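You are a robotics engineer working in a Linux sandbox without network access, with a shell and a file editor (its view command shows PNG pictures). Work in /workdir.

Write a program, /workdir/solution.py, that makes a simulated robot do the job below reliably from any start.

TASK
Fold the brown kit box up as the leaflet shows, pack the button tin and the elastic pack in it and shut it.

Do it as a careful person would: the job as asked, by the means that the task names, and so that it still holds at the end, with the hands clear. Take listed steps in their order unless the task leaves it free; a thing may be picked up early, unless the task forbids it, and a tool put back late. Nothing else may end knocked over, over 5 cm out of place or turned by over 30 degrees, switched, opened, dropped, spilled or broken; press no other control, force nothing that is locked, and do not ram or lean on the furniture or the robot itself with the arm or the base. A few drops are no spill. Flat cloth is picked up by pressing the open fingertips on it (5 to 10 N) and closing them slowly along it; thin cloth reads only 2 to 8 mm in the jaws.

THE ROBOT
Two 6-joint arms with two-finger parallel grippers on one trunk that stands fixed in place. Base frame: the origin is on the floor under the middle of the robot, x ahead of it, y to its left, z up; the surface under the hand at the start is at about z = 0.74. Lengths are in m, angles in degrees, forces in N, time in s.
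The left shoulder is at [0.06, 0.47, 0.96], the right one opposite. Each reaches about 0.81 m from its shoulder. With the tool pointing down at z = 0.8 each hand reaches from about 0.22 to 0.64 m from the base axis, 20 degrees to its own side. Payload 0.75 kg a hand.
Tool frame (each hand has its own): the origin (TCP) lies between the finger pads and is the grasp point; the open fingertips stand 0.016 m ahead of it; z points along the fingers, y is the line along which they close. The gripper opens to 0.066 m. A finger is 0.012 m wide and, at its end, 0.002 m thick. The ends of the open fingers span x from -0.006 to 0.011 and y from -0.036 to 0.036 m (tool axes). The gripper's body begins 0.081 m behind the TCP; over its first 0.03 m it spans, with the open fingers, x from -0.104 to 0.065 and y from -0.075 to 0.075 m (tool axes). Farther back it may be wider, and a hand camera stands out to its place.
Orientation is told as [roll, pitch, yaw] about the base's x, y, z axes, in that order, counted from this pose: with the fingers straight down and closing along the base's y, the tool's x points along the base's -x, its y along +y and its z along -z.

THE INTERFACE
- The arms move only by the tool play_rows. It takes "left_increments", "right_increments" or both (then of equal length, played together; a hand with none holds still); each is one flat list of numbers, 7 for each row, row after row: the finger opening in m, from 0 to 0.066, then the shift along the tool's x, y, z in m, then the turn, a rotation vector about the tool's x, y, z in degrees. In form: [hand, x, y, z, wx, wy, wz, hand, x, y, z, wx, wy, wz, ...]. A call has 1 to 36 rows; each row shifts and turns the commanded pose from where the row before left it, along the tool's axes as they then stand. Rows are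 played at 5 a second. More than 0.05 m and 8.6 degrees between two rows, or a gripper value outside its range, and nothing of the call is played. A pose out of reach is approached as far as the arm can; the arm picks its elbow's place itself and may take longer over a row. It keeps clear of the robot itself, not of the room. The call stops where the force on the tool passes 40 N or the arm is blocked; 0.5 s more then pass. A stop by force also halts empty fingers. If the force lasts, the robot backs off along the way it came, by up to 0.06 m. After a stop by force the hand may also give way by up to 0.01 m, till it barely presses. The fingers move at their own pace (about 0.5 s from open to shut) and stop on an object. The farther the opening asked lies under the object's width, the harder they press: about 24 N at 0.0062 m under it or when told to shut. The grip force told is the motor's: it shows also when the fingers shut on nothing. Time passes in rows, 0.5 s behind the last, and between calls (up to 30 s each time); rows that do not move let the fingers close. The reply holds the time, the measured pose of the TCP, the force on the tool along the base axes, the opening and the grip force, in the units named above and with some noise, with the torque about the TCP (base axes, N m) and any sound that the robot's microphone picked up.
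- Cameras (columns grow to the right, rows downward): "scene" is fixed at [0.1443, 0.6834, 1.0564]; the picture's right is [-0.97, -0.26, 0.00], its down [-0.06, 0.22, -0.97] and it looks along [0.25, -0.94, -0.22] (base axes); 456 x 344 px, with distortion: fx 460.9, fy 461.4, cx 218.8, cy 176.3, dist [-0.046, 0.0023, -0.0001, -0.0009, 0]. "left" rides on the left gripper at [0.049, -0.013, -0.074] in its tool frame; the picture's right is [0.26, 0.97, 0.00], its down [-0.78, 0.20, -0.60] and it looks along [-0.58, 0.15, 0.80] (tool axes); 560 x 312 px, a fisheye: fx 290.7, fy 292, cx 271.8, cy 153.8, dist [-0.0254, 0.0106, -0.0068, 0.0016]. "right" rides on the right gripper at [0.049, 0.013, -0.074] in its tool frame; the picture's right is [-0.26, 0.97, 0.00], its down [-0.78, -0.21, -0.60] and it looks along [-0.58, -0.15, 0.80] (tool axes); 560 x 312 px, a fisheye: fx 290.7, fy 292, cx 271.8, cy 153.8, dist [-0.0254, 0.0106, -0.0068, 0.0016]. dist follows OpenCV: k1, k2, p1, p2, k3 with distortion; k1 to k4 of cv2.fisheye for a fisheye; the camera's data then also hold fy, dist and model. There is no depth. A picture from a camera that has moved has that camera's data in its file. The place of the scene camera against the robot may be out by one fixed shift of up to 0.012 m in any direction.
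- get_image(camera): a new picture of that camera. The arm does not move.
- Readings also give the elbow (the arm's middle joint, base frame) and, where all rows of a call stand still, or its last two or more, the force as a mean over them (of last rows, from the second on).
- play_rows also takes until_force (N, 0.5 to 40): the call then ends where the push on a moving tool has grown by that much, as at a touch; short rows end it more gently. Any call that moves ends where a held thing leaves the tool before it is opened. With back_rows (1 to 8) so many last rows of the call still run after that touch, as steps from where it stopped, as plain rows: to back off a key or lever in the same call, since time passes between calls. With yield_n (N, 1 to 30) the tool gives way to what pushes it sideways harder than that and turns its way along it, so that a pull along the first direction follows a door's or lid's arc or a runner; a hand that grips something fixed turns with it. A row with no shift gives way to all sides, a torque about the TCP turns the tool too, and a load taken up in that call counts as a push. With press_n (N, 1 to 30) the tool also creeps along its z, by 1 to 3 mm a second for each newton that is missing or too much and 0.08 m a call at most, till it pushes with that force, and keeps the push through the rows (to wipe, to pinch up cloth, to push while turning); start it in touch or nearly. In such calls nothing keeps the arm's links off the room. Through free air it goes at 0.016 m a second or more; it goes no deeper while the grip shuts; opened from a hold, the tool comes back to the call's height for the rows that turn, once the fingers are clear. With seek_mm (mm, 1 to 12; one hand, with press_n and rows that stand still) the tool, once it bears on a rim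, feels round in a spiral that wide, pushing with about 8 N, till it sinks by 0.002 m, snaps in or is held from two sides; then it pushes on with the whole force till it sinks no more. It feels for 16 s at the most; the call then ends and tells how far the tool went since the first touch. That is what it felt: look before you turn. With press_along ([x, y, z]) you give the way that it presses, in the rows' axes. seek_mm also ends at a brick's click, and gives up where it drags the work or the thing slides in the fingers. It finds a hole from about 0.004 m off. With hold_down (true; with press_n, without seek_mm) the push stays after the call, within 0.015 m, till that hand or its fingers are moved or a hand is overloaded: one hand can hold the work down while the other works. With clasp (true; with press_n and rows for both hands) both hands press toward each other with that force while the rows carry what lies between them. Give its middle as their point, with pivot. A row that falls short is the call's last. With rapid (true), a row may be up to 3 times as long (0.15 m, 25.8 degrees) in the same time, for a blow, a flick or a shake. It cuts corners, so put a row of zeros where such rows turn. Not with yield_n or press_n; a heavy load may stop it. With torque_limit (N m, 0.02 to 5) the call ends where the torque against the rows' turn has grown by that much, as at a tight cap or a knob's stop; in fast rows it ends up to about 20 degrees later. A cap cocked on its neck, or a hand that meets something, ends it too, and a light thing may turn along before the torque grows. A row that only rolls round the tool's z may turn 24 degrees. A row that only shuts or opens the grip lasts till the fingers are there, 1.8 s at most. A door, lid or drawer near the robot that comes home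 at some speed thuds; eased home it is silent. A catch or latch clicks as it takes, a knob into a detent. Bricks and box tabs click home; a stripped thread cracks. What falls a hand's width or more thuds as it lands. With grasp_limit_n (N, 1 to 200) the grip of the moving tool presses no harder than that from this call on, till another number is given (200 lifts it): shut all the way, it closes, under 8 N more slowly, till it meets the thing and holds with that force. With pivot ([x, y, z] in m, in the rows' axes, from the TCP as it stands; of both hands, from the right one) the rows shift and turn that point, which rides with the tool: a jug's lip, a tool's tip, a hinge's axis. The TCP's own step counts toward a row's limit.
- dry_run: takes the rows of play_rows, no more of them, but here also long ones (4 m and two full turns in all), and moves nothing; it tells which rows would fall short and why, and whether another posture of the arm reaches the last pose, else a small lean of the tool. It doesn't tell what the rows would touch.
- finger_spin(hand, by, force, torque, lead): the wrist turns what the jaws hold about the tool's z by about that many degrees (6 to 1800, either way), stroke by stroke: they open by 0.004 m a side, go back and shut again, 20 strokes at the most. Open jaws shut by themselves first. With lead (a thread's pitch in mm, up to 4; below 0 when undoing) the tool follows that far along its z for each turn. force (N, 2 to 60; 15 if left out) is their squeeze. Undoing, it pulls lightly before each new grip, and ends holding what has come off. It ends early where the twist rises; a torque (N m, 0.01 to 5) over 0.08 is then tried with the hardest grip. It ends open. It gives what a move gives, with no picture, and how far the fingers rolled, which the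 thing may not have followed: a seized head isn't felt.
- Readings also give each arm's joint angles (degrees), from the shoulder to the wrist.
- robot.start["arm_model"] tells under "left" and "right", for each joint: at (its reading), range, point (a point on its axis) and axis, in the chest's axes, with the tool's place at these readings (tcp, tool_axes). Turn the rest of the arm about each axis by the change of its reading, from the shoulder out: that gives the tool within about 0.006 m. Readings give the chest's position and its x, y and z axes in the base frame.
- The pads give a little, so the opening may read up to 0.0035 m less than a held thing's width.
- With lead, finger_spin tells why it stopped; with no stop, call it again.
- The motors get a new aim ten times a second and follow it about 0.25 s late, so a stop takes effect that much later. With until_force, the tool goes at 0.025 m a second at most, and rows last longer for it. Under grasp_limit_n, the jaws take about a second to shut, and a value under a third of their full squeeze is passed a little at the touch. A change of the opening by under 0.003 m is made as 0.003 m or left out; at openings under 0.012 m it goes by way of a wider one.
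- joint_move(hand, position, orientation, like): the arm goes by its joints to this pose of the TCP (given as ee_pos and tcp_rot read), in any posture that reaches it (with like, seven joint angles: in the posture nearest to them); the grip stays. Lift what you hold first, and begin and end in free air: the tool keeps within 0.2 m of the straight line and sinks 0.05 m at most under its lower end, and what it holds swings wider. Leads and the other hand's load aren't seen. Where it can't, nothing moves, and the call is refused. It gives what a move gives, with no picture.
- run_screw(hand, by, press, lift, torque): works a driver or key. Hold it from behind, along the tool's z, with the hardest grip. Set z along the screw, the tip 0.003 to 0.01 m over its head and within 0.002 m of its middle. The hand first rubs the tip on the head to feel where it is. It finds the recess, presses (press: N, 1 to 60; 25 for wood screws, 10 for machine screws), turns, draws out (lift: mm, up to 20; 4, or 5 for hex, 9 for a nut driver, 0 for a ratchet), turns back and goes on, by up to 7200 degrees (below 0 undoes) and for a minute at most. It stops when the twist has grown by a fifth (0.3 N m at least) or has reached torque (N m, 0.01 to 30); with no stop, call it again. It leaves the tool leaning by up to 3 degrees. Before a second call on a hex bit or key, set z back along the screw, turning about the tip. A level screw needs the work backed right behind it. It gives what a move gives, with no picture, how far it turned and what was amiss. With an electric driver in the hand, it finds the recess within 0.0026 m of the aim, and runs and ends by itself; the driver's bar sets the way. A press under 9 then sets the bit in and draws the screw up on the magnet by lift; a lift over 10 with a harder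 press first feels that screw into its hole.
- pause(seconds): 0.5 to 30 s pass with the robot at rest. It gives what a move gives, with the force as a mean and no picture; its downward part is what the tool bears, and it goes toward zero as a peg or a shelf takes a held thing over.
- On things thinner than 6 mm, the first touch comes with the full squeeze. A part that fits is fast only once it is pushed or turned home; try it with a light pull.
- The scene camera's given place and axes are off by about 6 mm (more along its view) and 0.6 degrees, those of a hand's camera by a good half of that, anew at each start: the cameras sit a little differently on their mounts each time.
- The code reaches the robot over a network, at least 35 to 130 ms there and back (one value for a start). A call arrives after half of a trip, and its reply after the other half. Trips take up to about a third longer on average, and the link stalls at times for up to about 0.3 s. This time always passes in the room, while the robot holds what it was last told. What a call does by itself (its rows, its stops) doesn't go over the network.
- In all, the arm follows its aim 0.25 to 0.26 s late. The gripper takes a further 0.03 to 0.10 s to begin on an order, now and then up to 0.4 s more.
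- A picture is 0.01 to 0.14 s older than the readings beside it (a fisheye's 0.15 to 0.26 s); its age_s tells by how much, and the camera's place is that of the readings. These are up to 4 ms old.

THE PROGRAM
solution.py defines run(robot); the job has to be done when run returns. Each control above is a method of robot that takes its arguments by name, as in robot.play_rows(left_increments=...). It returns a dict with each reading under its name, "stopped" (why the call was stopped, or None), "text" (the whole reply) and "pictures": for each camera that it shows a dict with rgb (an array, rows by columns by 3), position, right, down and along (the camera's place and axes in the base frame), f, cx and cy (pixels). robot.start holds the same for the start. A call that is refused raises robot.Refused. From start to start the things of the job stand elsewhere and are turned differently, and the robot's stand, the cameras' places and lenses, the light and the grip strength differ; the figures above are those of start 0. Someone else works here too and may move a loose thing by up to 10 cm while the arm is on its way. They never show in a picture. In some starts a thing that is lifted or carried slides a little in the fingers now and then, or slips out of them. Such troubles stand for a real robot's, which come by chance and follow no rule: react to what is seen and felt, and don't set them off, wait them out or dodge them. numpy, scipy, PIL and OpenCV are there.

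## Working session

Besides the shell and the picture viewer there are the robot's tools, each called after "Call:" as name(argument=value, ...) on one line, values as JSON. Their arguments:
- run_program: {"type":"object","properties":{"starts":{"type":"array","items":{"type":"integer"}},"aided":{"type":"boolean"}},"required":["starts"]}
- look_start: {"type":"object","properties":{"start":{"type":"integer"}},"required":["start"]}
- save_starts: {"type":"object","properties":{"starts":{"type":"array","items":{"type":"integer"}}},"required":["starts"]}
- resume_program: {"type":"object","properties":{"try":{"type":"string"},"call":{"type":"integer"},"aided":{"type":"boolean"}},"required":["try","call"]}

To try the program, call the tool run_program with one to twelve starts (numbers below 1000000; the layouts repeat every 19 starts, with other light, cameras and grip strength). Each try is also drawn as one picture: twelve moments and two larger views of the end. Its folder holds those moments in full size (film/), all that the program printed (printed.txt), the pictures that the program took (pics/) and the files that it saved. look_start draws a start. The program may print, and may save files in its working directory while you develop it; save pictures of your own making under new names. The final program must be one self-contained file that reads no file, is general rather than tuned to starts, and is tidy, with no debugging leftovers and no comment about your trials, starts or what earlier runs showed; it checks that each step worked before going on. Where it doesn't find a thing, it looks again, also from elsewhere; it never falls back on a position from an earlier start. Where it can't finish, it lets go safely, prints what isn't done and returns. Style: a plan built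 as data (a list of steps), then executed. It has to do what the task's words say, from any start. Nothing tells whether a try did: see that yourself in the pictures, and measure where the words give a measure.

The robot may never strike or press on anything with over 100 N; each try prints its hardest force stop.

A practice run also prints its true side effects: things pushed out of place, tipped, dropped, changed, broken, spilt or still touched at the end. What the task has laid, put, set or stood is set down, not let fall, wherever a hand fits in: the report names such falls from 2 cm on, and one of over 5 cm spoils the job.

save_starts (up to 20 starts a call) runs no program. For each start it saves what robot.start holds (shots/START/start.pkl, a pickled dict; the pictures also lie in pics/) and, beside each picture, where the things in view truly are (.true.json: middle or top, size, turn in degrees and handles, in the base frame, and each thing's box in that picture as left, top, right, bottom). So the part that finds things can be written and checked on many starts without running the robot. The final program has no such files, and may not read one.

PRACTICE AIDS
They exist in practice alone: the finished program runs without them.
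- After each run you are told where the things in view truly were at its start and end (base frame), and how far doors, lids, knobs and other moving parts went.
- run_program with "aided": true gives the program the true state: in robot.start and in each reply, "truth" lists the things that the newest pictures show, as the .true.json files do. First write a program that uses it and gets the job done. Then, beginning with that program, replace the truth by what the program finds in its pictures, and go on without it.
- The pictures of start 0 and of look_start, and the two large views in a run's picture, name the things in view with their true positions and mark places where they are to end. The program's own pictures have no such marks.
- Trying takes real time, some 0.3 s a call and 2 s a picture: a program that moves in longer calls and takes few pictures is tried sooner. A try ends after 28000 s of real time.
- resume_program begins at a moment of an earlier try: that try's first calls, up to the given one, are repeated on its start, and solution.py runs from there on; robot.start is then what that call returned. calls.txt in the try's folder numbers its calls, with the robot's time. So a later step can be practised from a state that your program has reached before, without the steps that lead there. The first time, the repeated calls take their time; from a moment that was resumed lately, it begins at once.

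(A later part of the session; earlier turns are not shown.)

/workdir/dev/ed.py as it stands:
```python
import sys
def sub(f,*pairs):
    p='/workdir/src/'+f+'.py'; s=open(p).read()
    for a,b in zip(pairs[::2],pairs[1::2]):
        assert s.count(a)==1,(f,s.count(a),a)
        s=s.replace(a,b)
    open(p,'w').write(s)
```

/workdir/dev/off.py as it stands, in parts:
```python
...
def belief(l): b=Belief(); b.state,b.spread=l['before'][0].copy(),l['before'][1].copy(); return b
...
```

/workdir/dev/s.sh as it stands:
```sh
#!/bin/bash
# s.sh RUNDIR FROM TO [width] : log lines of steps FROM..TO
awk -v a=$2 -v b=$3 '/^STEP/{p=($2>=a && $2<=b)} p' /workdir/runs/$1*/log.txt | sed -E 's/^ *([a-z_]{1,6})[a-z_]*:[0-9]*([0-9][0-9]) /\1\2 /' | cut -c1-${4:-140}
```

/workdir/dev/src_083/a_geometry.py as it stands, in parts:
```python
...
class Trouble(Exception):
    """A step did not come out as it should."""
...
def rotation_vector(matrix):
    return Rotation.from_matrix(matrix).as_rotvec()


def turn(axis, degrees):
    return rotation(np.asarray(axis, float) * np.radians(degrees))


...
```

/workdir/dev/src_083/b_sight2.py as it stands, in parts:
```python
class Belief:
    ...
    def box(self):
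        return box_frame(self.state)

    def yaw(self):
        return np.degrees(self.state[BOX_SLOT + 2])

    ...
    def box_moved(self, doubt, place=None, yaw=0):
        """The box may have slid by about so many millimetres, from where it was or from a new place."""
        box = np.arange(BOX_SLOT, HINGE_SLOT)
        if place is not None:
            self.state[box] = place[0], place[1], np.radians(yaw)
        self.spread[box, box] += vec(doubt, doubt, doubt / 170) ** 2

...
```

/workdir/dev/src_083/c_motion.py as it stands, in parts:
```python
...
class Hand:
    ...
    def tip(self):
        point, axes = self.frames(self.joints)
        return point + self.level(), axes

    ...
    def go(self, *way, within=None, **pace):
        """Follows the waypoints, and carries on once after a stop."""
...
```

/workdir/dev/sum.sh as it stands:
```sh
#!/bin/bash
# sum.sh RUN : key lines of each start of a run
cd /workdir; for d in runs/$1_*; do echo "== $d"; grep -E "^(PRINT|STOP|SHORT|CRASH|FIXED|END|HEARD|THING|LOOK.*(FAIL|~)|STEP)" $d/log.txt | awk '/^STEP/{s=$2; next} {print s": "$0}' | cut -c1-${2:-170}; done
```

Call:
run_program(starts=[100,101,102,103,107,111], aided=true)

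```text
start 100: the program ran to its end; ended at 748 s after 554 calls; force stops 0; side effects: none; picture: runs/086_start100/film.png
truly, at the start (base frame, m): brown kit box middle [0.326, -0.056, 0.741], turned 172.0 degrees; button tin middle [0.445, 0.222, 0.755], turned 11.0 degrees; brown kit box inside top [0.326, -0.058, 0.743], turned 172.0 degrees; elastic pack middle [0.435, 0.305, 0.755], turned 2.0 degrees; brown kit box back wall middle [0.309, -0.166, 0.741], turned to -0.0 degrees (shut 90.0, open 0.0); brown kit box left side middle [0.446, -0.074, 0.741], turned to 0.0 degrees (shut 90.0, open 0.0); brown kit box left back ear middle [0.429, -0.183, 0.741], turned to 0.0 degrees (shut 90.0, open 0.0); brown kit box right side middle [0.206, -0.038, 0.741], turned to 0.0 degrees (shut 90.0, open 0.0); brown kit box right back ear middle [0.19, -0.148, 0.741], turned to 0.0 degrees (shut 90.0, open 0.0); brown kit box front wall middle [0.342, 0.054, 0.741], turned to -0.0 degrees (shut 90.0, open 0.0); brown kit box lid middle [0.294, -0.271, 0.741], turned to -0.0 degrees (shut 90.0, open 0.0); notions tray middle [0.44, 0.263, 0.746], turned 7.0 degrees; brown kit box wall top middle [0.346, 0.082, 0.741], turned to -0.0 degrees (shut 90.0, open 0.0); brown kit box left front ear middle [0.462, 0.037, 0.741], turned to -0.0 degrees (shut 90.0, open 0.0); brown kit box left lid wing middle [0.403, -0.29, 0.741], turned to 0.0 degrees (shut 90.0, open 0.0); brown kit box right front ear middle [0.223, 0.073, 0.741], turned to -0.0 degrees (shut 90.0, open 0.0)
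truly, at the end (base frame, m): brown kit box wall top middle [0.348, -0.029, 0.79], turned to 92.1 degrees (shut 90.0, open 0.0); brown kit box front wall middle [0.348, -0.025, 0.766], turned to 89.4 degrees (shut 90.0, open 0.0); brown kit box inner wall middle [0.349, -0.033, 0.766], turned to 87.1 degrees (shut 90.0, open 0.0); brown kit box back wall middle [0.356, -0.199, 0.766], turned to 89.8 degrees (shut 90.0, open 0.0); notions tray middle [0.44, 0.263, 0.746], turned 7.0 degrees; brown kit box lid middle [0.352, -0.117, 0.787], turned to 92.4 degrees (shut 90.0, open 0.0); brown kit box right lid wing middle [0.26, -0.119, 0.768], turned to 88.6 degrees (shut 90.0, open 0.0); brown kit box right side middle [0.256, -0.116, 0.766], turned to 90.1 degrees (shut 90.0, open 0.0); brown kit box left side middle [0.448, -0.108, 0.766], turned to 89.7 degrees (shut 90.0, open 0.0); kit box leaflet middle [0.75, -0.019, 0.873], turned -91.0 degrees
truly, parts that move: brown kit box back wall turns from 90 (shut) to 0 (open) degrees: -0 at the start, -1.7 to 90.5 on the way, 89.8 at the end; brown kit box left side turns from 90 (shut) to 0 (open) degrees: 0 at the start, 0 to 151.2 on the way, 89.7 at the end; brown kit box left back ear turns from 90 (shut) to 0 (open) degrees: 0 at the start, -45.9 to 149.6 on the way, 89.6 at the end; brown kit box right side turns from 90 (shut) to 0 (open) degrees: 0 at the start, 0 to 152.5 on the way, 90.1 at the end; brown kit box right back ear turns from 90 (shut) to 0 (open) degrees: 0 at the start, -51.3 to 153.9 on the way, 89.6 at the end; brown kit box front wall turns from 90 (shut) to 0 (open) degrees: -0 at the start, -0 to 90.5 on the way, 89.4 at the end; brown kit box lid turns from 90 (shut) to 0 (open)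 degrees: -0 at the start, -8.4 to 92.4 on the way, 92.4 at the end; brown kit box wall top turns from 90 (shut) to 0 (open) degrees: -0 at the start, -0 to 101.9 on the way, 92.1 at the end
The box is folded, packed and shut.

start 101: the program ran to its end; ended at 805 s after 599 calls; force stops 1, the hardest at 40 N; side effects: none; picture: runs/086_start101/film.png
truly, at the start (base frame, m): brown kit box middle [0.377, -0.12, 0.741], turned 161.0 degrees; button tin middle [0.428, 0.218, 0.755], turned 29.0 degrees; brown kit box inside top [0.377, -0.122, 0.743], turned 161.0 degrees; elastic pack middle [0.393, 0.294, 0.755], turned 20.0 degrees; brown kit box right front ear middle [0.298, 0.025, 0.741], turned to -0.0 degrees (shut 90.0, open 0.0); notions tray middle [0.411, 0.256, 0.746], turned 25.0 degrees; brown kit box inner wall middle [0.43, 0.038, 0.741], turned to -0.0 degrees (shut 90.0, open 0.0); brown kit box wall top middle [0.421, 0.012, 0.741], turned to -0.0 degrees (shut 90.0, open 0.0); brown kit box front wall middle [0.412, -0.015, 0.741], turned to -0.0 degrees (shut 90.0, open 0.0); brown kit box right side middle [0.262, -0.082, 0.741], turned to 0.0 degrees (shut 90.0, open 0.0); brown kit box right back ear middle [0.227, -0.187, 0.741], turned to 0.0 degrees (shut 90.0, open 0.0); brown kit box back wall middle [0.342, -0.226, 0.741], turned to -0.0 degrees (shut 90.0, open 0.0); brown kit box left front ear middle [0.528, -0.052, 0.741], turned to -0.0 degrees (shut 90.0, open 0.0); brown kit box left side middle [0.492, -0.159, 0.741], turned to 0.0 degrees (shut 90.0, open 0.0); brown kit box right lid wing middle [0.202, -0.294, 0.741], turned to 0.0 degrees (shut 90.0, open 0.0); brown kit box lid middle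 [0.308, -0.326, 0.741], turned to -0.0 degrees (shut 90.0, open 0.0)
truly, at the end (base frame, m): brown kit box wall top middle [0.332, -0.021, 0.791], turned to 90.5 degrees (shut 90.0, open 0.0); brown kit box front wall middle [0.331, -0.018, 0.766], turned to 89.4 degrees (shut 90.0, open 0.0); brown kit box lid flap middle [0.332, -0.029, 0.774], turned to 88.0 degrees (shut 90.0, open 0.0); brown kit box back wall middle [0.341, -0.192, 0.766], turned to 87.3 degrees (shut 90.0, open 0.0); notions tray middle [0.411, 0.256, 0.746], turned 25.0 degrees; brown kit box lid middle [0.336, -0.112, 0.792], turned to 91.4 degrees (shut 90.0, open 0.0); brown kit box right side middle [0.24, -0.11, 0.766], turned to 90.3 degrees (shut 90.0, open 0.0); brown kit box left side middle [0.432, -0.1, 0.766], turned to 90.1 degrees (shut 90.0, open 0.0)
truly, parts that move: brown kit box right front ear turns from 90 (shut) to 0 (open) degrees: -0 at the start, -49.5 to 149.9 on the way, 89.6 at the end; brown kit box inner wall turns from 90 (shut) to 0 (open) degrees: -0 at the start, -0 to 110.4 on the way, 88.6 at the end; brown kit box wall top turns from 90 (shut) to 0 (open) degrees: -0 at the start, -0 to 102.1 on the way, 90.5 at the end; brown kit box front wall turns from 90 (shut) to 0 (open) degrees: -0 at the start, -0 to 90.5 on the way, 89.4 at the end; brown kit box right side turns from 90 (shut) to 0 (open) degrees: 0 at the start, -0.7 to 153.1 on the way, 90.3 at the end; brown kit box right back ear turns from 90 (shut) to 0 (open) degrees: 0 at the start, -53.6 to 155 on the way, 89.4 at the end; brown kit box back wall turns from 90 (shut) to 0 (open) degrees: -0 at the start, -1.7 to 90.5 on the way, 87.3 at the end; brown kit box left front ear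 turns from 90 (shut) to 0 (open) degrees: -0 at the start, -57.7 to 146.8 on the way, 89.6 at the end
lift the near side: the side still lies flat
The box is folded, packed and shut.

start 102: the program ran to its end; ended at 803 s after 580 calls; force stops 0; side effects: none; picture: runs/086_start102/film.png
truly, at the start (base frame, m): brown kit box middle [0.387, -0.194, 0.741], turned -154.0 degrees; button tin middle [0.429, 0.219, 0.755], turned 173.0 degrees; brown kit box inside top [0.388, -0.196, 0.743], turned -154.0 degrees; elastic pack middle [0.413, 0.136, 0.755], turned 164.0 degrees; brown kit box back wall middle [0.435, -0.295, 0.741], turned to -0.0 degrees (shut 90.0, open 0.0); brown kit box left back ear middle [0.544, -0.242, 0.741], turned to 0.0 degrees (shut 90.0, open 0.0); brown kit box lid middle [0.481, -0.39, 0.741], turned to 0.0 degrees (shut 90.0, open 0.0); brown kit box right back ear middle [0.326, -0.347, 0.741], turned to 0.0 degrees (shut 90.0, open 0.0); brown kit box left lid wing middle [0.583, -0.345, 0.741], turned to 0.0 degrees (shut 90.0, open 0.0); brown kit box left side middle [0.496, -0.142, 0.741], turned to 0.0 degrees (shut 90.0, open 0.0); brown kit box right lid wing middle [0.382, -0.441, 0.741], turned to 0.0 degrees (shut 90.0, open 0.0); brown kit box right side middle [0.278, -0.247, 0.741], turned to 0.0 degrees (shut 90.0, open 0.0); notions tray middle [0.421, 0.178, 0.746], turned 169.0 degrees; brown kit box lid flap middle [0.525, -0.482, 0.741], turned to 0.0 degrees (shut 90.0, open 0.0); brown kit box front wall middle [0.339, -0.094, 0.741], turned to -0.0 degrees (shut 90.0, open 0.0); brown kit box inner wall middle [0.315, -0.044, 0.741], turned to -0.0 degrees (shut 90.0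, open 0.0)
truly, at the end (base frame, m): brown kit box wall top middle [0.34, -0.023, 0.79], turned to 91.1 degrees (shut 90.0, open 0.0); brown kit box front wall middle [0.339, -0.02, 0.766], turned to 89.4 degrees (shut 90.0, open 0.0); notions tray middle [0.421, 0.178, 0.746], turned 169.0 degrees; brown kit box lid flap middle [0.34, -0.032, 0.773], turned to 87.8 degrees (shut 90.0, open 0.0); brown kit box back wall middle [0.345, -0.195, 0.766], turned to 87.3 degrees (shut 90.0, open 0.0); brown kit box lid middle [0.343, -0.114, 0.792], turned to 91.7 degrees (shut 90.0, open 0.0); brown kit box right lid wing middle [0.251, -0.114, 0.773], turned to 89.8 degrees (shut 90.0, open 0.0); brown kit box right side middle [0.246, -0.11, 0.766], turned to 89.6 degrees (shut 90.0, open 0.0); brown kit box left side middle [0.439, -0.104, 0.766], turned to 89.6 degrees (shut 90.0, open 0.0)
truly, parts that move: brown kit box back wall turns from 90 (shut) to 0 (open) degrees: -0 at the start, -1.7 to 90.5 on the way, 87.3 at the end; brown kit box left back ear turns from 90 (shut) to 0 (open) degrees: 0 at the start, -53.8 to 149 on the way, 89.4 at the end; brown kit box lid turns from 90 (shut) to 0 (open) degrees: 0 at the start, -5.6 to 92.2 on the way, 91.7 at the end; brown kit box right back ear turns from 90 (shut) to 0 (open) degrees: 0 at the start, -50.3 to 154.8 on the way, 89.4 at the end; brown kit box left lid wing turns from 90 (shut) to 0 (open) degrees: 0 at the start, -0.1 to 148 on the way, 88.2 at the end; brown kit box left side turns from 90 (shut) to 0 (open) degrees: 0 at the start, 0 to 153.4 on the way, 89.6 at the end; brown kit box right lid wing turns from 90 (shut) to 0 (open) degrees: 0 at the start, 0 to 150.5 on the way, 89.8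 at the end; brown kit box right side turns from 90 (shut) to 0 (open) degrees: 0 at the start, 0 to 152.2 on the way, 89.6 at the end
pack the button tin: the button tin has slipped from the fingers
The box is folded, packed and shut.

start 103: the program ran to its end; ended at 837 s after 585 calls; force stops 0; side effects: none; picture: runs/086_start103/film.png
truly, at the start (base frame, m): brown kit box middle [0.327, -0.126, 0.741], turned -172.0 degrees; button tin middle [0.38, 0.261, 0.755], turned 176.0 degrees; brown kit box inside top [0.327, -0.128, 0.743], turned -172.0 degrees; elastic pack middle [0.368, 0.178, 0.755], turned 167.0 degrees; brown kit box inner wall middle [0.304, 0.039, 0.741], turned to -0.0 degrees (shut 90.0, open 0.0); notions tray middle [0.374, 0.22, 0.746], turned 172.0 degrees; brown kit box wall top middle [0.308, 0.012, 0.741], turned to -0.0 degrees (shut 90.0, open 0.0); brown kit box front wall middle [0.312, -0.016, 0.741], turned to -0.0 degrees (shut 90.0, open 0.0); brown kit box left front ear middle [0.431, 0.002, 0.741], turned to -0.0 degrees (shut 90.0, open 0.0); brown kit box left side middle [0.447, -0.11, 0.741], turned to 0.0 degrees (shut 90.0, open 0.0); brown kit box right side middle [0.206, -0.142, 0.741], turned to 0.0 degrees (shut 90.0, open 0.0); brown kit box back wall middle [0.341, -0.236, 0.741], turned to -0.0 degrees (shut 90.0, open 0.0); brown kit box right front ear middle [0.192, -0.031, 0.741], turned to -0.0 degrees (shut 90.0, open 0.0); brown kit box left back ear middle [0.461, -0.219, 0.741], turned to 0.0 degrees (shut 90.0, open 0.0); brown kit box right back ear middle [0.221, -0.252, 0.741], turned to 0.0 degrees (shut 90.0, open 0.0); brown kit box lid middle [0.356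, -0.341, 0.741], turned to 0.0 degrees (shut 90.0, open 0.0)
truly, at the end (base frame, m): brown kit box wall top middle [0.334, -0.029, 0.79], turned to 93.1 degrees (shut 90.0, open 0.0); brown kit box lid flap middle [0.334, -0.038, 0.776], turned to 88.5 degrees (shut 90.0, open 0.0); brown kit box front wall middle [0.334, -0.026, 0.766], turned to 89.4 degrees (shut 90.0, open 0.0); brown kit box inner wall middle [0.334, -0.033, 0.766], turned to 86.1 degrees (shut 90.0, open 0.0); notions tray middle [0.374, 0.219, 0.746], turned 172.0 degrees; brown kit box back wall middle [0.339, -0.201, 0.766], turned to 87.3 degrees (shut 90.0, open 0.0); brown kit box lid middle [0.337, -0.12, 0.793], turned to 90.8 degrees (shut 90.0, open 0.0); brown kit box right lid wing middle [0.244, -0.119, 0.774], turned to 88.0 degrees (shut 90.0, open 0.0); brown kit box right side middle [0.24, -0.116, 0.766], turned to 89.9 degrees (shut 90.0, open 0.0); brown kit box left side middle [0.433, -0.11, 0.766], turned to 89.7 degrees (shut 90.0, open 0.0); kit box leaflet middle [0.668, -0.045, 0.873], turned -109.0 degrees
truly, parts that move: brown kit box inner wall turns from 90 (shut) to 0 (open) degrees: -0 at the start, -0 to 109.5 on the way, 86.1 at the end; brown kit box wall top turns from 90 (shut) to 0 (open) degrees: -0 at the start, -0 to 100.2 on the way, 93.1 at the end; brown kit box front wall turns from 90 (shut) to 0 (open) degrees: -0 at the start, -0 to 90.5 on the way, 89.4 at the end; brown kit box left front ear turns from 90 (shut) to 0 (open) degrees: -0 at the start, -37.3 to 144.2 on the way, 89.6 at the end; brown kit box left side turns from 90 (shut) to 0 (open) degrees: 0 at the start, 0 to 149.2 on the way, 89.7 at the end; brown kit box right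 side turns from 90 (shut) to 0 (open) degrees: 0 at the start, 0 to 151.7 on the way, 89.9 at the end; brown kit box back wall turns from 90 (shut) to 0 (open) degrees: -0 at the start, -1.7 to 90.5 on the way, 87.3 at the end; brown kit box right front ear turns from 90 (shut) to 0 (open) degrees: -0 at the start, -48.5 to 149 on the way, 89.6 at the end
pack the button tin: the button tin is not between the fingers
The box is folded, packed and shut.

start 107: the program ran to its end; ended at 762 s after 580 calls; force stops 0; side effects: none; picture: runs/086_start107/film.png
truly, at the start (base frame, m): brown kit box middle [0.412, -0.047, 0.741], turned 164.0 degrees; button tin middle [0.44, 0.3, 0.755], turned 96.0 degrees; brown kit box inside top [0.412, -0.049, 0.743], turned 164.0 degrees; elastic pack middle [0.356, 0.297, 0.755], turned 87.0 degrees; notions tray middle [0.398, 0.298, 0.746], turned 92.0 degrees; brown kit box right side middle [0.296, -0.013, 0.741], turned to 0.0 degrees (shut 90.0, open 0.0); brown kit box right back ear middle [0.265, -0.119, 0.741], turned to 0.0 degrees (shut 90.0, open 0.0); brown kit box back wall middle [0.381, -0.154, 0.741], turned to -0.0 degrees (shut 90.0, open 0.0); brown kit box inner wall middle [0.459, 0.112, 0.741], turned to -0.0 degrees (shut 90.0, open 0.0); brown kit box right front ear middle [0.328, 0.095, 0.741], turned to -0.0 degrees (shut 90.0, open 0.0); brown kit box right lid wing middle [0.243, -0.227, 0.741], turned to 0.0 degrees (shut 90.0, open 0.0); brown kit box wall top middle [0.452, 0.086, 0.741], turned to -0.0 degrees (shut 90.0, open 0.0); brown kit box front wall middle [0.444, 0.059, 0.741], turned to -0.0 degrees (shut 90.0, open 0.0); brown kit box lid middle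 [0.351, -0.256, 0.741], turned to 0.0 degrees (shut 90.0, open 0.0); yellow t-shirt middle [0.709, 0.465, 0.776], its own corners (two of the hem, then the upper outer ends) [[0.705, 0.544, 0.745], [0.713, 0.472, 0.745], [0.611, 0.416, 0.745], [0.786, 0.52, 0.745]], the middle of its top edge [0.686, 0.381, 0.749], 21% lying open; laundry tray middle [0.7, 0.468, 0.777], turned 180.0 degrees
truly, at the end (base frame, m): brown kit box wall top middle [0.34, -0.027, 0.79], turned to 93.3 degrees (shut 90.0, open 0.0); brown kit box front wall middle [0.339, -0.024, 0.766], turned to 89.4 degrees (shut 90.0, open 0.0); brown kit box lid flap middle [0.34, -0.036, 0.772], turned to 87.6 degrees (shut 90.0, open 0.0); brown kit box back wall middle [0.349, -0.198, 0.766], turned to 87.3 degrees (shut 90.0, open 0.0); brown kit box lid middle [0.345, -0.118, 0.792], turned to 91.9 degrees (shut 90.0, open 0.0); notions tray middle [0.398, 0.298, 0.746], turned 92.0 degrees; brown kit box right lid wing middle [0.252, -0.12, 0.773], turned to 88.7 degrees (shut 90.0, open 0.0); brown kit box right side middle [0.248, -0.116, 0.766], turned to 90.3 degrees (shut 90.0, open 0.0); brown kit box left side middle [0.441, -0.105, 0.766], turned to 89.8 degrees (shut 90.0, open 0.0); kit box leaflet middle [0.745, 0.026, 0.873], turned -89.0 degrees
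truly, parts that move: brown kit box right side turns from 90 (shut) to 0 (open) degrees: 0 at the start, 0 to 153.1 on the way, 90.3 at the end; brown kit box right back ear turns from 90 (shut) to 0 (open) degrees: 0 at the start, -53.5 to 155.7 on the way, 89.4 at the end; brown kit box back wall turns from 90 (shut) to 0 (open) degrees: -0 at the start, -1.7 to 90.5 on the way, 87.3 at the end; brown kit box inner wall turns from 90 (shut) to 0 (open) degrees: -0 at the start, -0 to 109.6 on the way, 85.9 at the end; brown kit box right front ear turns from 90 (shut) to 0 (open) degrees: -0 at the start, -52.4 to 148.5 on the way, 89.6 at the end; brown kit box right lid wing turns from 90 (shut) to 0 (open) degrees: 0 at the start, 0 to 148.8 on the way, 88.7 at the end; brown kit box wall top turns from 90 (shut) to 0 (open) degrees: -0 at the start, -0 to 102.8 on the way, 93.3 at the end; brown kit box front wall turns from 90 (shut) to 0 (open) degrees: -0 at the start, -0 to 90.5 on the way, 89.4 at the end
pack the elastic pack: the elastic pack is not between the fingers
The box is folded, packed and shut.

start 111: the program ran to its end; ended at 743 s after 560 calls; force stops 0; side effects: none; picture: runs/086_start111/film.png
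truly, at the start (base frame, m): brown kit box middle [0.384, -0.229, 0.741], turned 180.0 degrees; button tin middle [0.453, 0.174, 0.755], turned 177.0 degrees; brown kit box inside top [0.384, -0.231, 0.743], turned 180.0 degrees; elastic pack middle [0.443, 0.09, 0.755], turned 168.0 degrees; brown kit box back wall middle [0.383, -0.34, 0.741], turned to -0.0 degrees (shut 90.0, open 0.0); brown kit box left back ear middle [0.504, -0.341, 0.741], turned to 0.0 degrees (shut 90.0, open 0.0); notions tray middle [0.448, 0.132, 0.746], turned 173.0 degrees; brown kit box lid middle [0.382, -0.446, 0.741], turned to 0.0 degrees (shut 90.0, open 0.0); brown kit box left lid wing middle [0.493, -0.45, 0.741], turned to 0.0 degrees (shut 90.0, open 0.0); brown kit box left side middle [0.505, -0.23, 0.741], turned to 0.0 degrees (shut 90.0, open 0.0); brown kit box right back ear middle [0.262, -0.339, 0.741], turned to 0.0 degrees (shut 90.0, open 0.0); brown kit box inner wall middle [0.385, -0.062, 0.741], turned to -0.0 degrees (shut 90.0, open 0.0); brown kit box right lid wing middle [0.271, -0.449, 0.741], turned to 0.0 degrees (shut 90.0, open 0.0); brown kit box right side middle [0.263, -0.228, 0.741], turned to 0.0 degrees (shut 90.0, open 0.0); brown kit box wall top middle [0.385, -0.09, 0.741], turned to -0.0 degrees (shut 90.0, open 0.0); brown kit box lid flap middle [0.381, -0.548, 0.741], turned to 0.0 degrees (shut 90.0, open 0.0)
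truly, at the end (base frame, m): brown kit box wall top middle [0.336, -0.023, 0.79], turned to 92.3 degrees (shut 90.0, open 0.0); brown kit box lid flap middle [0.336, -0.032, 0.775], turned to 88.4 degrees (shut 90.0, open 0.0); brown kit box front wall middle [0.336, -0.02, 0.766], turned to 89.4 degrees (shut 90.0, open 0.0); notions tray middle [0.448, 0.132, 0.746], turned 173.0 degrees; brown kit box back wall middle [0.343, -0.195, 0.766], turned to 87.3 degrees (shut 90.0, open 0.0); brown kit box lid middle [0.34, -0.114, 0.793], turned to 90.9 degrees (shut 90.0, open 0.0); brown kit box right lid wing middle [0.247, -0.114, 0.774], turned to 88.7 degrees (shut 90.0, open 0.0); brown kit box right side middle [0.243, -0.111, 0.766], turned to 89.9 degrees (shut 90.0, open 0.0); brown kit box left side middle [0.436, -0.103, 0.766], turned to 89.7 degrees (shut 90.0, open 0.0)
truly, parts that move: brown kit box back wall turns from 90 (shut) to 0 (open) degrees: -0 at the start, -1.7 to 90.5 on the way, 87.3 at the end; brown kit box left back ear turns from 90 (shut) to 0 (open) degrees: 0 at the start, -42.4 to 151.6 on the way, 89.4 at the end; brown kit box lid turns from 90 (shut) to 0 (open) degrees: 0 at the start, -5.4 to 92.1 on the way, 90.9 at the end; brown kit box left lid wing turns from 90 (shut) to 0 (open) degrees: 0 at the start, 0 to 147.2 on the way, 87.9 at the end; brown kit box left side turns from 90 (shut) to 0 (open) degrees: 0 at the start, 0 to 150.4 on the way, 89.7 at the end; brown kit box right back ear turns from 90 (shut) to 0 (open) degrees: 0 at the start, -50.4 to 155.6 on the way, 89.4 at the end; brown kit box inner wall turns from 90 (shut) to 0 (open) degrees: -0 at the start, -0 to 109.4 on the way, 86.8 at the end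; brown kit box right lid wing turns from 90 (shut) to 0 (open) degrees: 0 at the start, 0 to 148.8 on the way, 88.7 at the end
The box is folded, packed and shut.
```

```bash
cd /workdir; cp -r src dev/src_086; dev/s.sh 086_start102 20 20 160 | grep -v TEXT | head -34; echo; dev/s.sh 086_start103 20 20 160 | grep -v TEXT | head -24
```

```text
STEP 20 pack the button tin call 426 t 614
seek_t77 l [-12 86 107] e [0 2 -3] f [1 -1 -5] g30.3
seek_t79 l [-21 315 220] e [-1 1 0] f [6 -8 1] g66.0
THING 25 button tin [430.9 221.1 -7. ] [1.9 2.1 0. ]
hover_10 l [109 334 98] e [0 0 3] f [-13 6 1] g66.0
THING 26 button tin [430.5 220.5 -7.5] [1.5 1.5 -0.5]
pack37 l [106 334 40] e [0 0 2] f [1 0 3] g66.0
pack38 l [92 335 8] e [0 0 2] f [-5 4 5] g42.8
STOP stopped in row 5 (left hand): the held thing left the tool; the comman
pack41 l [90 336 44] e [-1 1 -1] f [-2 1 -4] g0.0 but[437 218 755 168 0]
PRINT pack the button tin: the button tin has slipped from the fingers
<lambda>:1691 r [-1 -326 250] e [0 0 0] f [1 0 1] g66.0
<lambda>:1692 r [-2 -326 284] e [-1 0 -1] f [0 0 -5] g66.0
<lambda>:1694 r [0 -260 198] e [0 0 -2] f [1 -1 4] g66.0
<lambda>:1691 l [90 335 46] e [0 0 1] f [-2 2 -2] g0.0
<lambda>:1692 l [104 334 77] e [-2 1 0] f [-12 6 1] g13.9
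<lambda>:1693 l [103 334 116] e [-3 1 -4] f [0 -1 -5] g13.9
<lambda>:1694 l [-1 232 197] e [-1 2 -3] f [4 -6 -2] g13.9
seek_t79 l [-20 315 218] e [0 1 -2] f [6 -7 1] g66.0
THING 27 button tin [440.3 220.6 167. ] [3.3 2.6 -1. ]
hover_10 l [118 331 98] e [-1 0 2] f [-14 6 -1] g66.0
THING 28 button tin [438.5 219.8 169. ] [1.5 1.8 1. ]
pack37 l [114 331 39] e [0 0 1] f [-2 1 2] g66.0
pack38 l [97 335 6] e [-2 1 0] f [0 0 3] g42.8
pack41 l [100 334 44] e [0 0 -1] f [5 -2 -6] g42.8 but[438 218 793 168 0]
pack41 l [38 166 67] e [0 1 -3] f [7 -5 -4] g42.8 but[376 51 816 -90 0]
pack41 l [39 12 71] e [1 0 1] f [-8 13 1] g42.8 but[376 -103 819 -91 0]
pack43 l [37 13 19] e [-1 1 -1] f [-4 6 2] g42.8 but[374 -102 768 -91 0]
pack44 l [39 11 5] e [1 -1 2] f [-6 11 5] g42.8 but[376 -104 753 -91 0]
pack45 l [39 12 70] e [1 0 -5] f [2 -3 -6] g59.8
pack46 l [38 58 107] e [0 1 -3] f [10 -14 -2] g66.0
THING 29 button tin [377.8 -99.3 89. ] [1.8 4.7 0. ]

STEP 20 pack the button tin call 433 t 646
seek_t77 l [-9 84 106] e [-1 1 -4] f [1 -1 -4] g30.4
seek_t79 l [-21 314 220] e [-1 0 0] f [5 -7 0] g66.0
THING 25 button tin [382.9 264.5 -4. ] [2.9 3.5 0. ]
hover_10 l [62 378 97] e [0 0 1] f [-10 4 0] g66.0
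THING 26 button tin [384.1 261.7 -3.5] [4.1 0.7 0.5]
pack37 l [58 375 38] e [-1 0 0] f [0 0 2] g66.0 but[395 235 755 173 0]
pack38 l [51 371 22] e [6 -5 16] f [4 0 25] g0.0
PRINT pack the button tin: the button tin is not between the fingers
<lambda>:1691 r [-1 -326 250] e [0 1 0] f [7 -1 3] g65.8
<lambda>:1692 r [-1 -326 285] e [0 0 0] f [1 0 -5] g65.8
<lambda>:1694 r [0 -260 199] e [0 0 -1] f [1 -1 3] g65.8
<lambda>:1691 l [51 370 22] e [0 -1 1] f [-2 1 -3] g0.0
<lambda>:1692 l [64 371 52] e [-1 1 -2] f [0 -1 -5] g14.0
<lambda>:1693 l [65 371 119] e [0 1 -1] f [-1 0 -4] g14.0
<lambda>:1694 l [0 231 199] e [0 1 -1] f [0 0 -4] g14.0
seek_t79 l [-18 315 219] e [1 1 -1] f [6 -6 0] g65.8
THING 27 button tin [396.9 238.7 -4. ] [3.9 2.7 1. ]
hover_10 l [75 352 97] e [-1 0 1] f [-10 5 0] g65.8
THING 28 button tin [397.5 236.7 -4.5] [4.5 0.7 0.5]
pack37 l [72 348 39] e [-1 -1 2] f [2 -1 3] g65.8
pack38 l [58 350 7] e [0 -1 1] f [3 -1 5] g42.9
pack41 l [58 351 43] e [0 0 -2] f [2 -1 -5] g42.9 but[393 236 791 175 0]
pack41 l [37 165 68] e [-1 0 -2] f [4 -2 -2] g42.9 but[371 48 810 -91 3]
```

```bash
cd /workdir; dev/s.sh 086_start107 21 21 160 | grep -v TEXT | head -9; echo; dev/sum.sh 086 130 | grep -vE "THING|^END|HEARD" | grep -vE "LOOK.* ok" ; echo; dev/s.sh 086_start101 4 4 160 | grep -v TEXT | head -24
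```

```text
STEP 21 pack the elastic pack call 457 t 622
seek_t77 l [38 59 108] e [0 2 -2] f [2 -4 -3] g65.9
seek_t79 l [-18 316 220] e [0 2 0] f [6 -8 1] g65.9
THING 28 elastic pack [358.4 296. 83. ] [2.4 -1. -4. ]
hover_10 l [28 464 78] e [-1 0 -1] f [1 -2 3] g65.9
THING 29 elastic pack [354.6 291.7 86.5] [-1.4 -5.3 -0.5]
pack37 l [18 421 37] e [0 0 0] f [3 0 4] g65.9 ela[433 307 755 85 0]
pack38 l [19 405 7] e [1 0 1] f [-4 2 3] g0.0
PRINT pack the elastic pack: the elastic pack is not between the fingers

== runs/086_start100
22: PRINT The box is folded, packed and shut.
22: END t 748 B=90 sF=90 beF=90 sN=90 beN=90 F=89 Lid=92 T=92 feF=90 wF=88 feN=90 wN=89 Fl=88 I=87
== runs/086_start101
4: STOP stopped in row 5 (right hand): the held thing left the tool; the comma
4: PRINT lift the near side: the side still lies flat
13: STOP stopped in row 2 (left hand): the force on the tool passed its limit a
22: PRINT The box is folded, packed and shut.
22: END t 805 feN=90 I=89 T=90 F=89 sN=90 beN=89 B=87 feF=90 sF=90 wN=89 Lid=91 beF=89 wF=88 Fl=88
== runs/086_start102
20: STOP stopped in row 5 (left hand): the held thing left the tool; the comman
20: PRINT pack the button tin: the button tin has slipped from the fingers
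22: PRINT The box is folded, packed and shut.
22: END t 803 B=87 beF=89 Lid=92 beN=89 wF=88 sF=90 wN=90 sN=90 Fl=88 F=89 I=88 feN=90 T=91 feF=90
== runs/086_start103
20: PRINT pack the button tin: the button tin is not between the fingers
22: PRINT The box is folded, packed and shut.
22: END t 837 I=86 T=93 F=89 feF=90 sF=90 sN=90 B=87 feN=90 beF=89 beN=89 Lid=91 wN=88 wF=88 Fl=88
== runs/086_start107
21: PRINT pack the elastic pack: the elastic pack is not between the fingers
22: PRINT The box is folded, packed and shut.
22: END t 762 sN=90 beN=89 B=87 I=86 feN=90 wN=89 T=93 F=89 Lid=92 Fl=88 wF=89 beF=89 sF=90 feF=90
== runs/086_start111
22: PRINT The box is folded, packed and shut.
22: END t 743 B=87 beF=89 Lid=91 wF=88 sF=90 beN=89 I=87 wN=89 sN=90 T=92 Fl=88 F=89 feN=90 feF=90

STEP 4 lift the near side call 82 t 106
pinch_86 r [-119 -105 79] e [-1 0 -1] f [2 1 3] g61.7
pinch_87 r [-120 -106 9] e [-1 -1 -1] f [0 0 4] g61.7
pinch_88 r [-120 -106 1] e [-2 -1 -1] f [-1 0 15] g61.7
pinch_89 r [-119 -106 2] e [-1 -1 0] f [-6 -4 18] g41.9 box 386 -184 0 sN=3
pinch_93 r [-119 -106 2] e [0 0 0] f [-6 -5 7] g41.9
STOP stopped in row 5 (right hand): the held thing left the tool; the comma
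tilt_s05 r [-114 -106 22] e [-1 0 0] f [-7 -3 3] g0.0 box 389 -182 1 sN=-1
tilt_s07 r [-99 -107 46] e [-2 -1 -1] f [-2 0 -5] g45.9
press_03 l [1 54 16] e [1 -1 1] f [-8 12 4] g0.0
press_04 l [0 56 2] e [0 1 -1] f [0 0 19] g0.0
press_06 l [0 56 2] e [0 1 0] f [-1 2 20] g0.0
look_f88 r [-99 -107 83] e [-2 -2 -2] f [6 3 -5] g45.9
look_f89 r [-31 -231 170] e [-1 -1 0] f [6 2 -2] g66.0
LOOK 9 r ok 245 271 err [-2. -0.9 -0.6]
PRINT lift the near side: the side still lies flat
<lambda>:1691 r [-37 -234 170] e [0 0 0] f [6 2 -1] g66.0
<lambda>:1692 r [-38 -235 205] e [0 -1 0] f [-1 0 -5] g66.0
<lambda>:1694 r [1 -260 199] e [1 0 -1] f [-8 0 -1] g66.0
<lambda>:1691 l [-1 52 3] e [2 -1 1] f [-6 9 3] g0.0
<lambda>:1692 l [-7 74 23] e [-1 1 -7] f [8 -13 -6] g13.9 box 387 -179 1
<lambda>:1693 l [-5 74 114] e [1 1 -6] f [0 -1 -5] g13.9
<lambda>:1694 l [0 230 196] e [0 0 -4] f [-4 4 -3] g13.9
look_f89 r [-30 -231 171] e [0 -1 1] f [9 1 1] g66.0
```

```bash
cd /workdir; for d in runs/07[5-9]_* runs/08*; do awk -v d=$(basename $d) '/^STEP/{s=$2} /^STOP.*left the tool/{getline a; while (a ~ /^TEXT/) getline a; print d, s, substr(a,1,110)}' $d/log.txt 2>/dev/null; done; dev/s.sh 086_start101 13 13 150 | grep -B3 -A5 STOP
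```

```text
075_start13 13 STOP stopped in row 4 (left hand): the held thing left the tool; the comman
075_start13 13 roll_front:1188 l [-19 74 26] e [1 -1 6] f [-6 17 5] g25.5 F=90 T=86 I=58
075_start13 13 pinch_wall:1200 l [-19 72 7] e [1 -1 0] f [2 -2 7] g28.8 box 348 -141 0 T=96 I=59
075_start13 13 pinch_wall:1202 l [-21 76 4] e [-1 0 -2] f [-2 5 4] g24.6 T=90 I=72
077_start11 13 pinch_wall:1219 l [-21 73 2] e [-1 0 -5] f [0 1 5] g29.1 I=59 T=98
077_start11 13 HEARD heard: click, click
077_start2 13 roll_front:1206 l [-20 77 29] e [0 2 5] f [-1 1 8] g30.1 F=83 I=86 sN=90 T=49
077_start2 13 roll_front:1207 l [-19 76 23] e [1 1 3] f [-8 20 6] g25.2 F=90 I=96 T=52
077_start2 13 pinch_wall:1219 l [-20 74 0] e [0 1 -7] f [-4 12 4] g28.4 F=88 I=104
077_start2 13 pinch_wall:1221 l [-21 83 0] e [-1 1 -6] f [0 -1 -2] g13.7 I=121 T=54
077_start5 1 tilt_side:1001 r [109 -112 20] e [-1 0 -2] f [2 1 4] g0.0 box 375 -194 -2 sF=7
080_start0 13 pinch_wall:1231 l [-17 73 7] e [3 0 0] f [2 -2 7] g28.8 F=90 T=97 I=57
082_start0 22 <lambda>:1623 l [6 78 49] e [1 -1 2] f [2 -3 5] g0.0
082_start15 1 carry:944 r [177 -105 2] e [1 1 1] f [10 2 1] g0.0 box 334 -174 -7
086_start101 4 tilt_side:1005 r [-114 -106 22] e [-1 0 0] f [-7 -3 3] g0.0 box 389 -182 1 sN=-1
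086_start102 20 pack:1641 l [90 336 44] e [-1 1 -1] f [-2 1 -4] g0.0 but[437 218 755 168 0]
pinch_44 l [-23 83 21] e [-1 0 1] f [-3 12 21] g8.3
pinch_44 l [-23 83 20] e [-1 0 1] f [4 -10 30] g8.3
pinch_45 l [-23 83 20] e [-1 0 8] f [1 -2 36] g8.3 I=103 T=77
STOP stopped in row 2 (left hand): the force on the tool passed its limit a
HEARD heard: click, click
TEXT stops so far: 1, the hardest at 40 N
TEXT stopped in row 2 (left hand): the force on the tool passed its limit at 40 N (the readings are from after the stop); the commanded pose is now th
pinch_47 l [-23 84 16] e [-1 1 -4] f [-2 1 -4] g22.4 box 351 -138 3 I=96 T=84
pinch_48 l [-24 84 89] e [-1 1 -6] f [-1 0 -4] g22.4
```

```bash
cd /workdir; python3 - <<'E'
import sys; sys.path.insert(0,'dev')
from ed import sub
sub('c_motion','''    def go(self, *way, within=None, **pace):
        """Follows the waypoints, and carries on once after a stop."""
''','''    def go(self, *way, within=None, holding=None, **pace):
        """Follows the waypoints, and carries on once after a stop, unless what it is holding has got away."""
''','''                break
            done =''','''                break
            if holding and "left the tool" in stop:
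                raise Trouble(f"{holding} has slipped from the fingers")
            done =''')
sub('e_sides','''    hand.go(*way, (origin + square @ point,), speed=70, spin=20)
    cell.belief.box_moved(5, (x, y))
''','''    try:
        hand.go(*way, (origin + square @ point,), speed=70, spin=20, holding="the box")
    finally:
        now, now_axes = hand.tip()
        turned = np.degrees(rotation_vector(now_axes @ axes.T)[2])
        cell.belief.box_carried(5, now - turn(Z, turned) @ point, turned)
''','''    hand.go(*way, spin=30)
''','''    hand.go(*way[:6], spin=30, holding="the ear")
    hand.go(*way[6:], spin=30)
''')
sub('b_sight2','''    def search(self, view''','''    def box_carried(self, doubt, shift, turned=0):
        """The box has gone by this shift, in its own frame, and has turned by so much."""
        axes, origin = self.box()
        self.box_moved(doubt, origin + axes @ shift, self.yaw() + turned)

    def search(self, view''')
E
sed -n 1,200p src/b_sight.py | sed -n '1,60p;120,186p'
```

```text
# ------------------------------------------------------------------------------ seeing the box

HINGES = [name for name in PANELS if name != "floor"]
ARM_SLOT = {"left": 0, "right": 9}
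BOX_SLOT, HINGE_SLOT = 18, 21
SLOTS = HINGE_SLOT + len(HINGES)
WOBBLE = np.r_[[1.2] * 3, [0.005] * 3]           # what is left of the camera's error in any one picture
CARD_REDDER = 0.36                               # log(red / blue) of the card, less that of the table


def outline_points(outline, spacing, shortest, start):
    """Points along an outline, and the outward normals there."""
    points, normals = [], []
    for a, b in zip(np.array(outline, float), np.roll(outline, -1, 0)):
        length = np.linalg.norm(b - a)
        count = max(1, int(length / spacing)) if length >= shortest else 0
        points += [a + (k + start) / count * (b - a) for k in range(count)]
        normals += [vec(b[1] - a[1], a[0] - b[0]) / length] * count
    return np.pad(points, ((0, 0), (0, 1))), np.pad(normals, ((0, 0), (0, 1)))


def carried_by(name):
    """The hinges that move a panel."""
    return [] if name == "floor" else [name] + carried_by(PANELS[name][0])


def blank_map():
    """Which panel lies at each millimetre of the flat blank."""
    image = np.full((600, 400), -1, np.int16)
    for index, panel in enumerate(PANELS.values()):
        cv2.fillPoly(image, [np.int32(np.round(np.array(panel[3]) + (200, 360)))], index)
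    return image


CORNERS = {name: outline_points(panel[3], 45, 0, 0)[0] + Z * CARD / 2 for name, panel in PANELS.items()}
EDGES = {name: outline_points(panel[3], 5, 6, 0.5) for name, panel in PANELS.items()}
BLANK = blank_map()


def arm_offsets(state, side):
    return state[ARM_SLOT[side]:ARM_SLOT[side] + 6], state[ARM_SLOT[side] + 6:ARM_SLOT[side] + 9]


def box_frame(state):
    return rotation(Z * state[BOX_SLOT + 2]), vec(state[BOX_SLOT], state[BOX_SLOT + 1], TABLE)


def hinge_angles(state):
    return dict(zip(HINGES, np.degrees(state[HINGE_SLOT:SLOTS])))


def panel_frames(state):
    """Every panel's axes and shift in the base frame."""
    box_axes, origin = box_frame(state)
    angles = hinge_angles(state)
    frames = {name: panel_frame(name, angles) for name in PANELS}
    return {name: (box_axes @ axes, box_axes @ shift + origin) for name, (axes, shift) in frames.items()}

    def evidence(self, camera, corners):
        return float(self.card[self.cover(camera, corners) > 0].sum())

    def outline(self, state):
        """The points of the box's edges that should show, against the table or against lighter card."""
        frames, camera = panel_frames(state), self.camera(state)
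        names, points, outward, along, facing = [], [], [], [], []
        for name, (axes, shift) in frames.items():
            flat, normals = EDGES[name]
            eye = (camera[0] - shift) @ axes
            leaning_in = ((eye - flat) * normals).sum(1) > 0
            names += [name] * len(flat)
            facing += [axes[2, 2] * np.sign(eye[2])] * len(flat)
            points.append((flat + np.outer(leaning_in == (eye[2] < CARD / 2), Z * CARD)) @ axes.T + shift)
            outward.append(normals @ axes.T)
            along.append(np.cross(Z, normals) @ axes.T)
        points, outward, along = map(np.concatenate, (points, outward, along))
        rays = unit(points - camera[0])
        step = unit(np.cross(along, rays))
        step *= np.sign((step * outward).sum(1))[:, None]
        on_table, on_card = np.ones((2, len(points)), bool)
        for distance in (1.0, 3.5):
            behind, upward = first_hit(frames, camera[0], points + distance * step)
            on_table &= np.isinf(behind)
            on_card &= np.isfinite(behind) & (behind > 8) & (upward > np.add(facing, 0.4))
        pixels = self.pixels(camera, points)
        normals = across(unit(self.pixels(camera, points + along) - pixels))
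        normals *= np.sign(((self.pixels(camera, points + step) - pixels) * normals).sum(1))[:, None]
        shows = (on_table | on_card) & (np.abs((rays * along).sum(1)) < 0.95)
        shows &= sample(self.hidden, pixels[None])[0] == 0
        return np.array(names)[shows], points[shows], pixels[shows], normals[shows], on_card[shows]

    def rises(self, pixels, normals, on_card, reach):
        """How far out from these pixels the picture has its edges, and whether it has any."""
        distance, steepness = np.where(on_card, *[find_rises(image, pixels, normals, reach, self.hidden)
                                                  for image in (self.lightness, self.paleness)])
        return distance, steepness > 0.02

    def agreement(self, state):
        """How well the picture bears a state out."""
        _, _, pixels, normals, on_card = self.outline(state)
        ends = np.stack([pixels - 2.5 * normals, pixels + 2.5 * normals])
        rise = np.diff(sample(self.lightness, ends), axis=0)[0] if len(pixels) else 0
        return self.evidence(self.camera(state), all_corners(state)) + 6 * (on_card * np.clip(rise / 0.08, -1, 1)).sum()

    def slopes(self, state, names, points, gradient):
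        """How the points move in the picture, along the gradient's measure, with each number of the state."""
        offsets, shift = arm_offsets(state, self.side)
        tcp, _, joints, pivots = arm_pose(self.side, self.joints + offsets)
        frames, slope, arm = panel_frames(state), np.zeros((len(points), SLOTS + 6)), ARM_SLOT[self.side]

        def turning(axis, pivot):
            return (gradient * np.cross(axis, points - pivot)).sum(1)

        for k in range(6):
            slope[:, arm + k] = -turning(joints[k], pivots[k] + shift)
        for k in range(3):
            slope[:, arm + 6 + k] = slope[:, SLOTS + k] = -gradient[:, k]
            slope[:, SLOTS + 3 + k] = -turning(np.eye(3)[k], tcp + shift)
        slope[:, BOX_SLOT:BOX_SLOT + 2] = gradient[:, :2]
        slope[:, BOX_SLOT + 2] = turning(Z, box_frame(state)[1])
        for k, hinge in enumerate(HINGES):
            _, point, direction, _ = PANELS[hinge]
            axes, place = frames[hinge]
            moved = np.isin(names, [name for name in PANELS if hinge in carried_by(name)])
            slope[:, HINGE_SLOT + k] = moved * turning(axes @ (*direction, 0), axes @ (*point, CARD / 2) + place)
        return slope
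```

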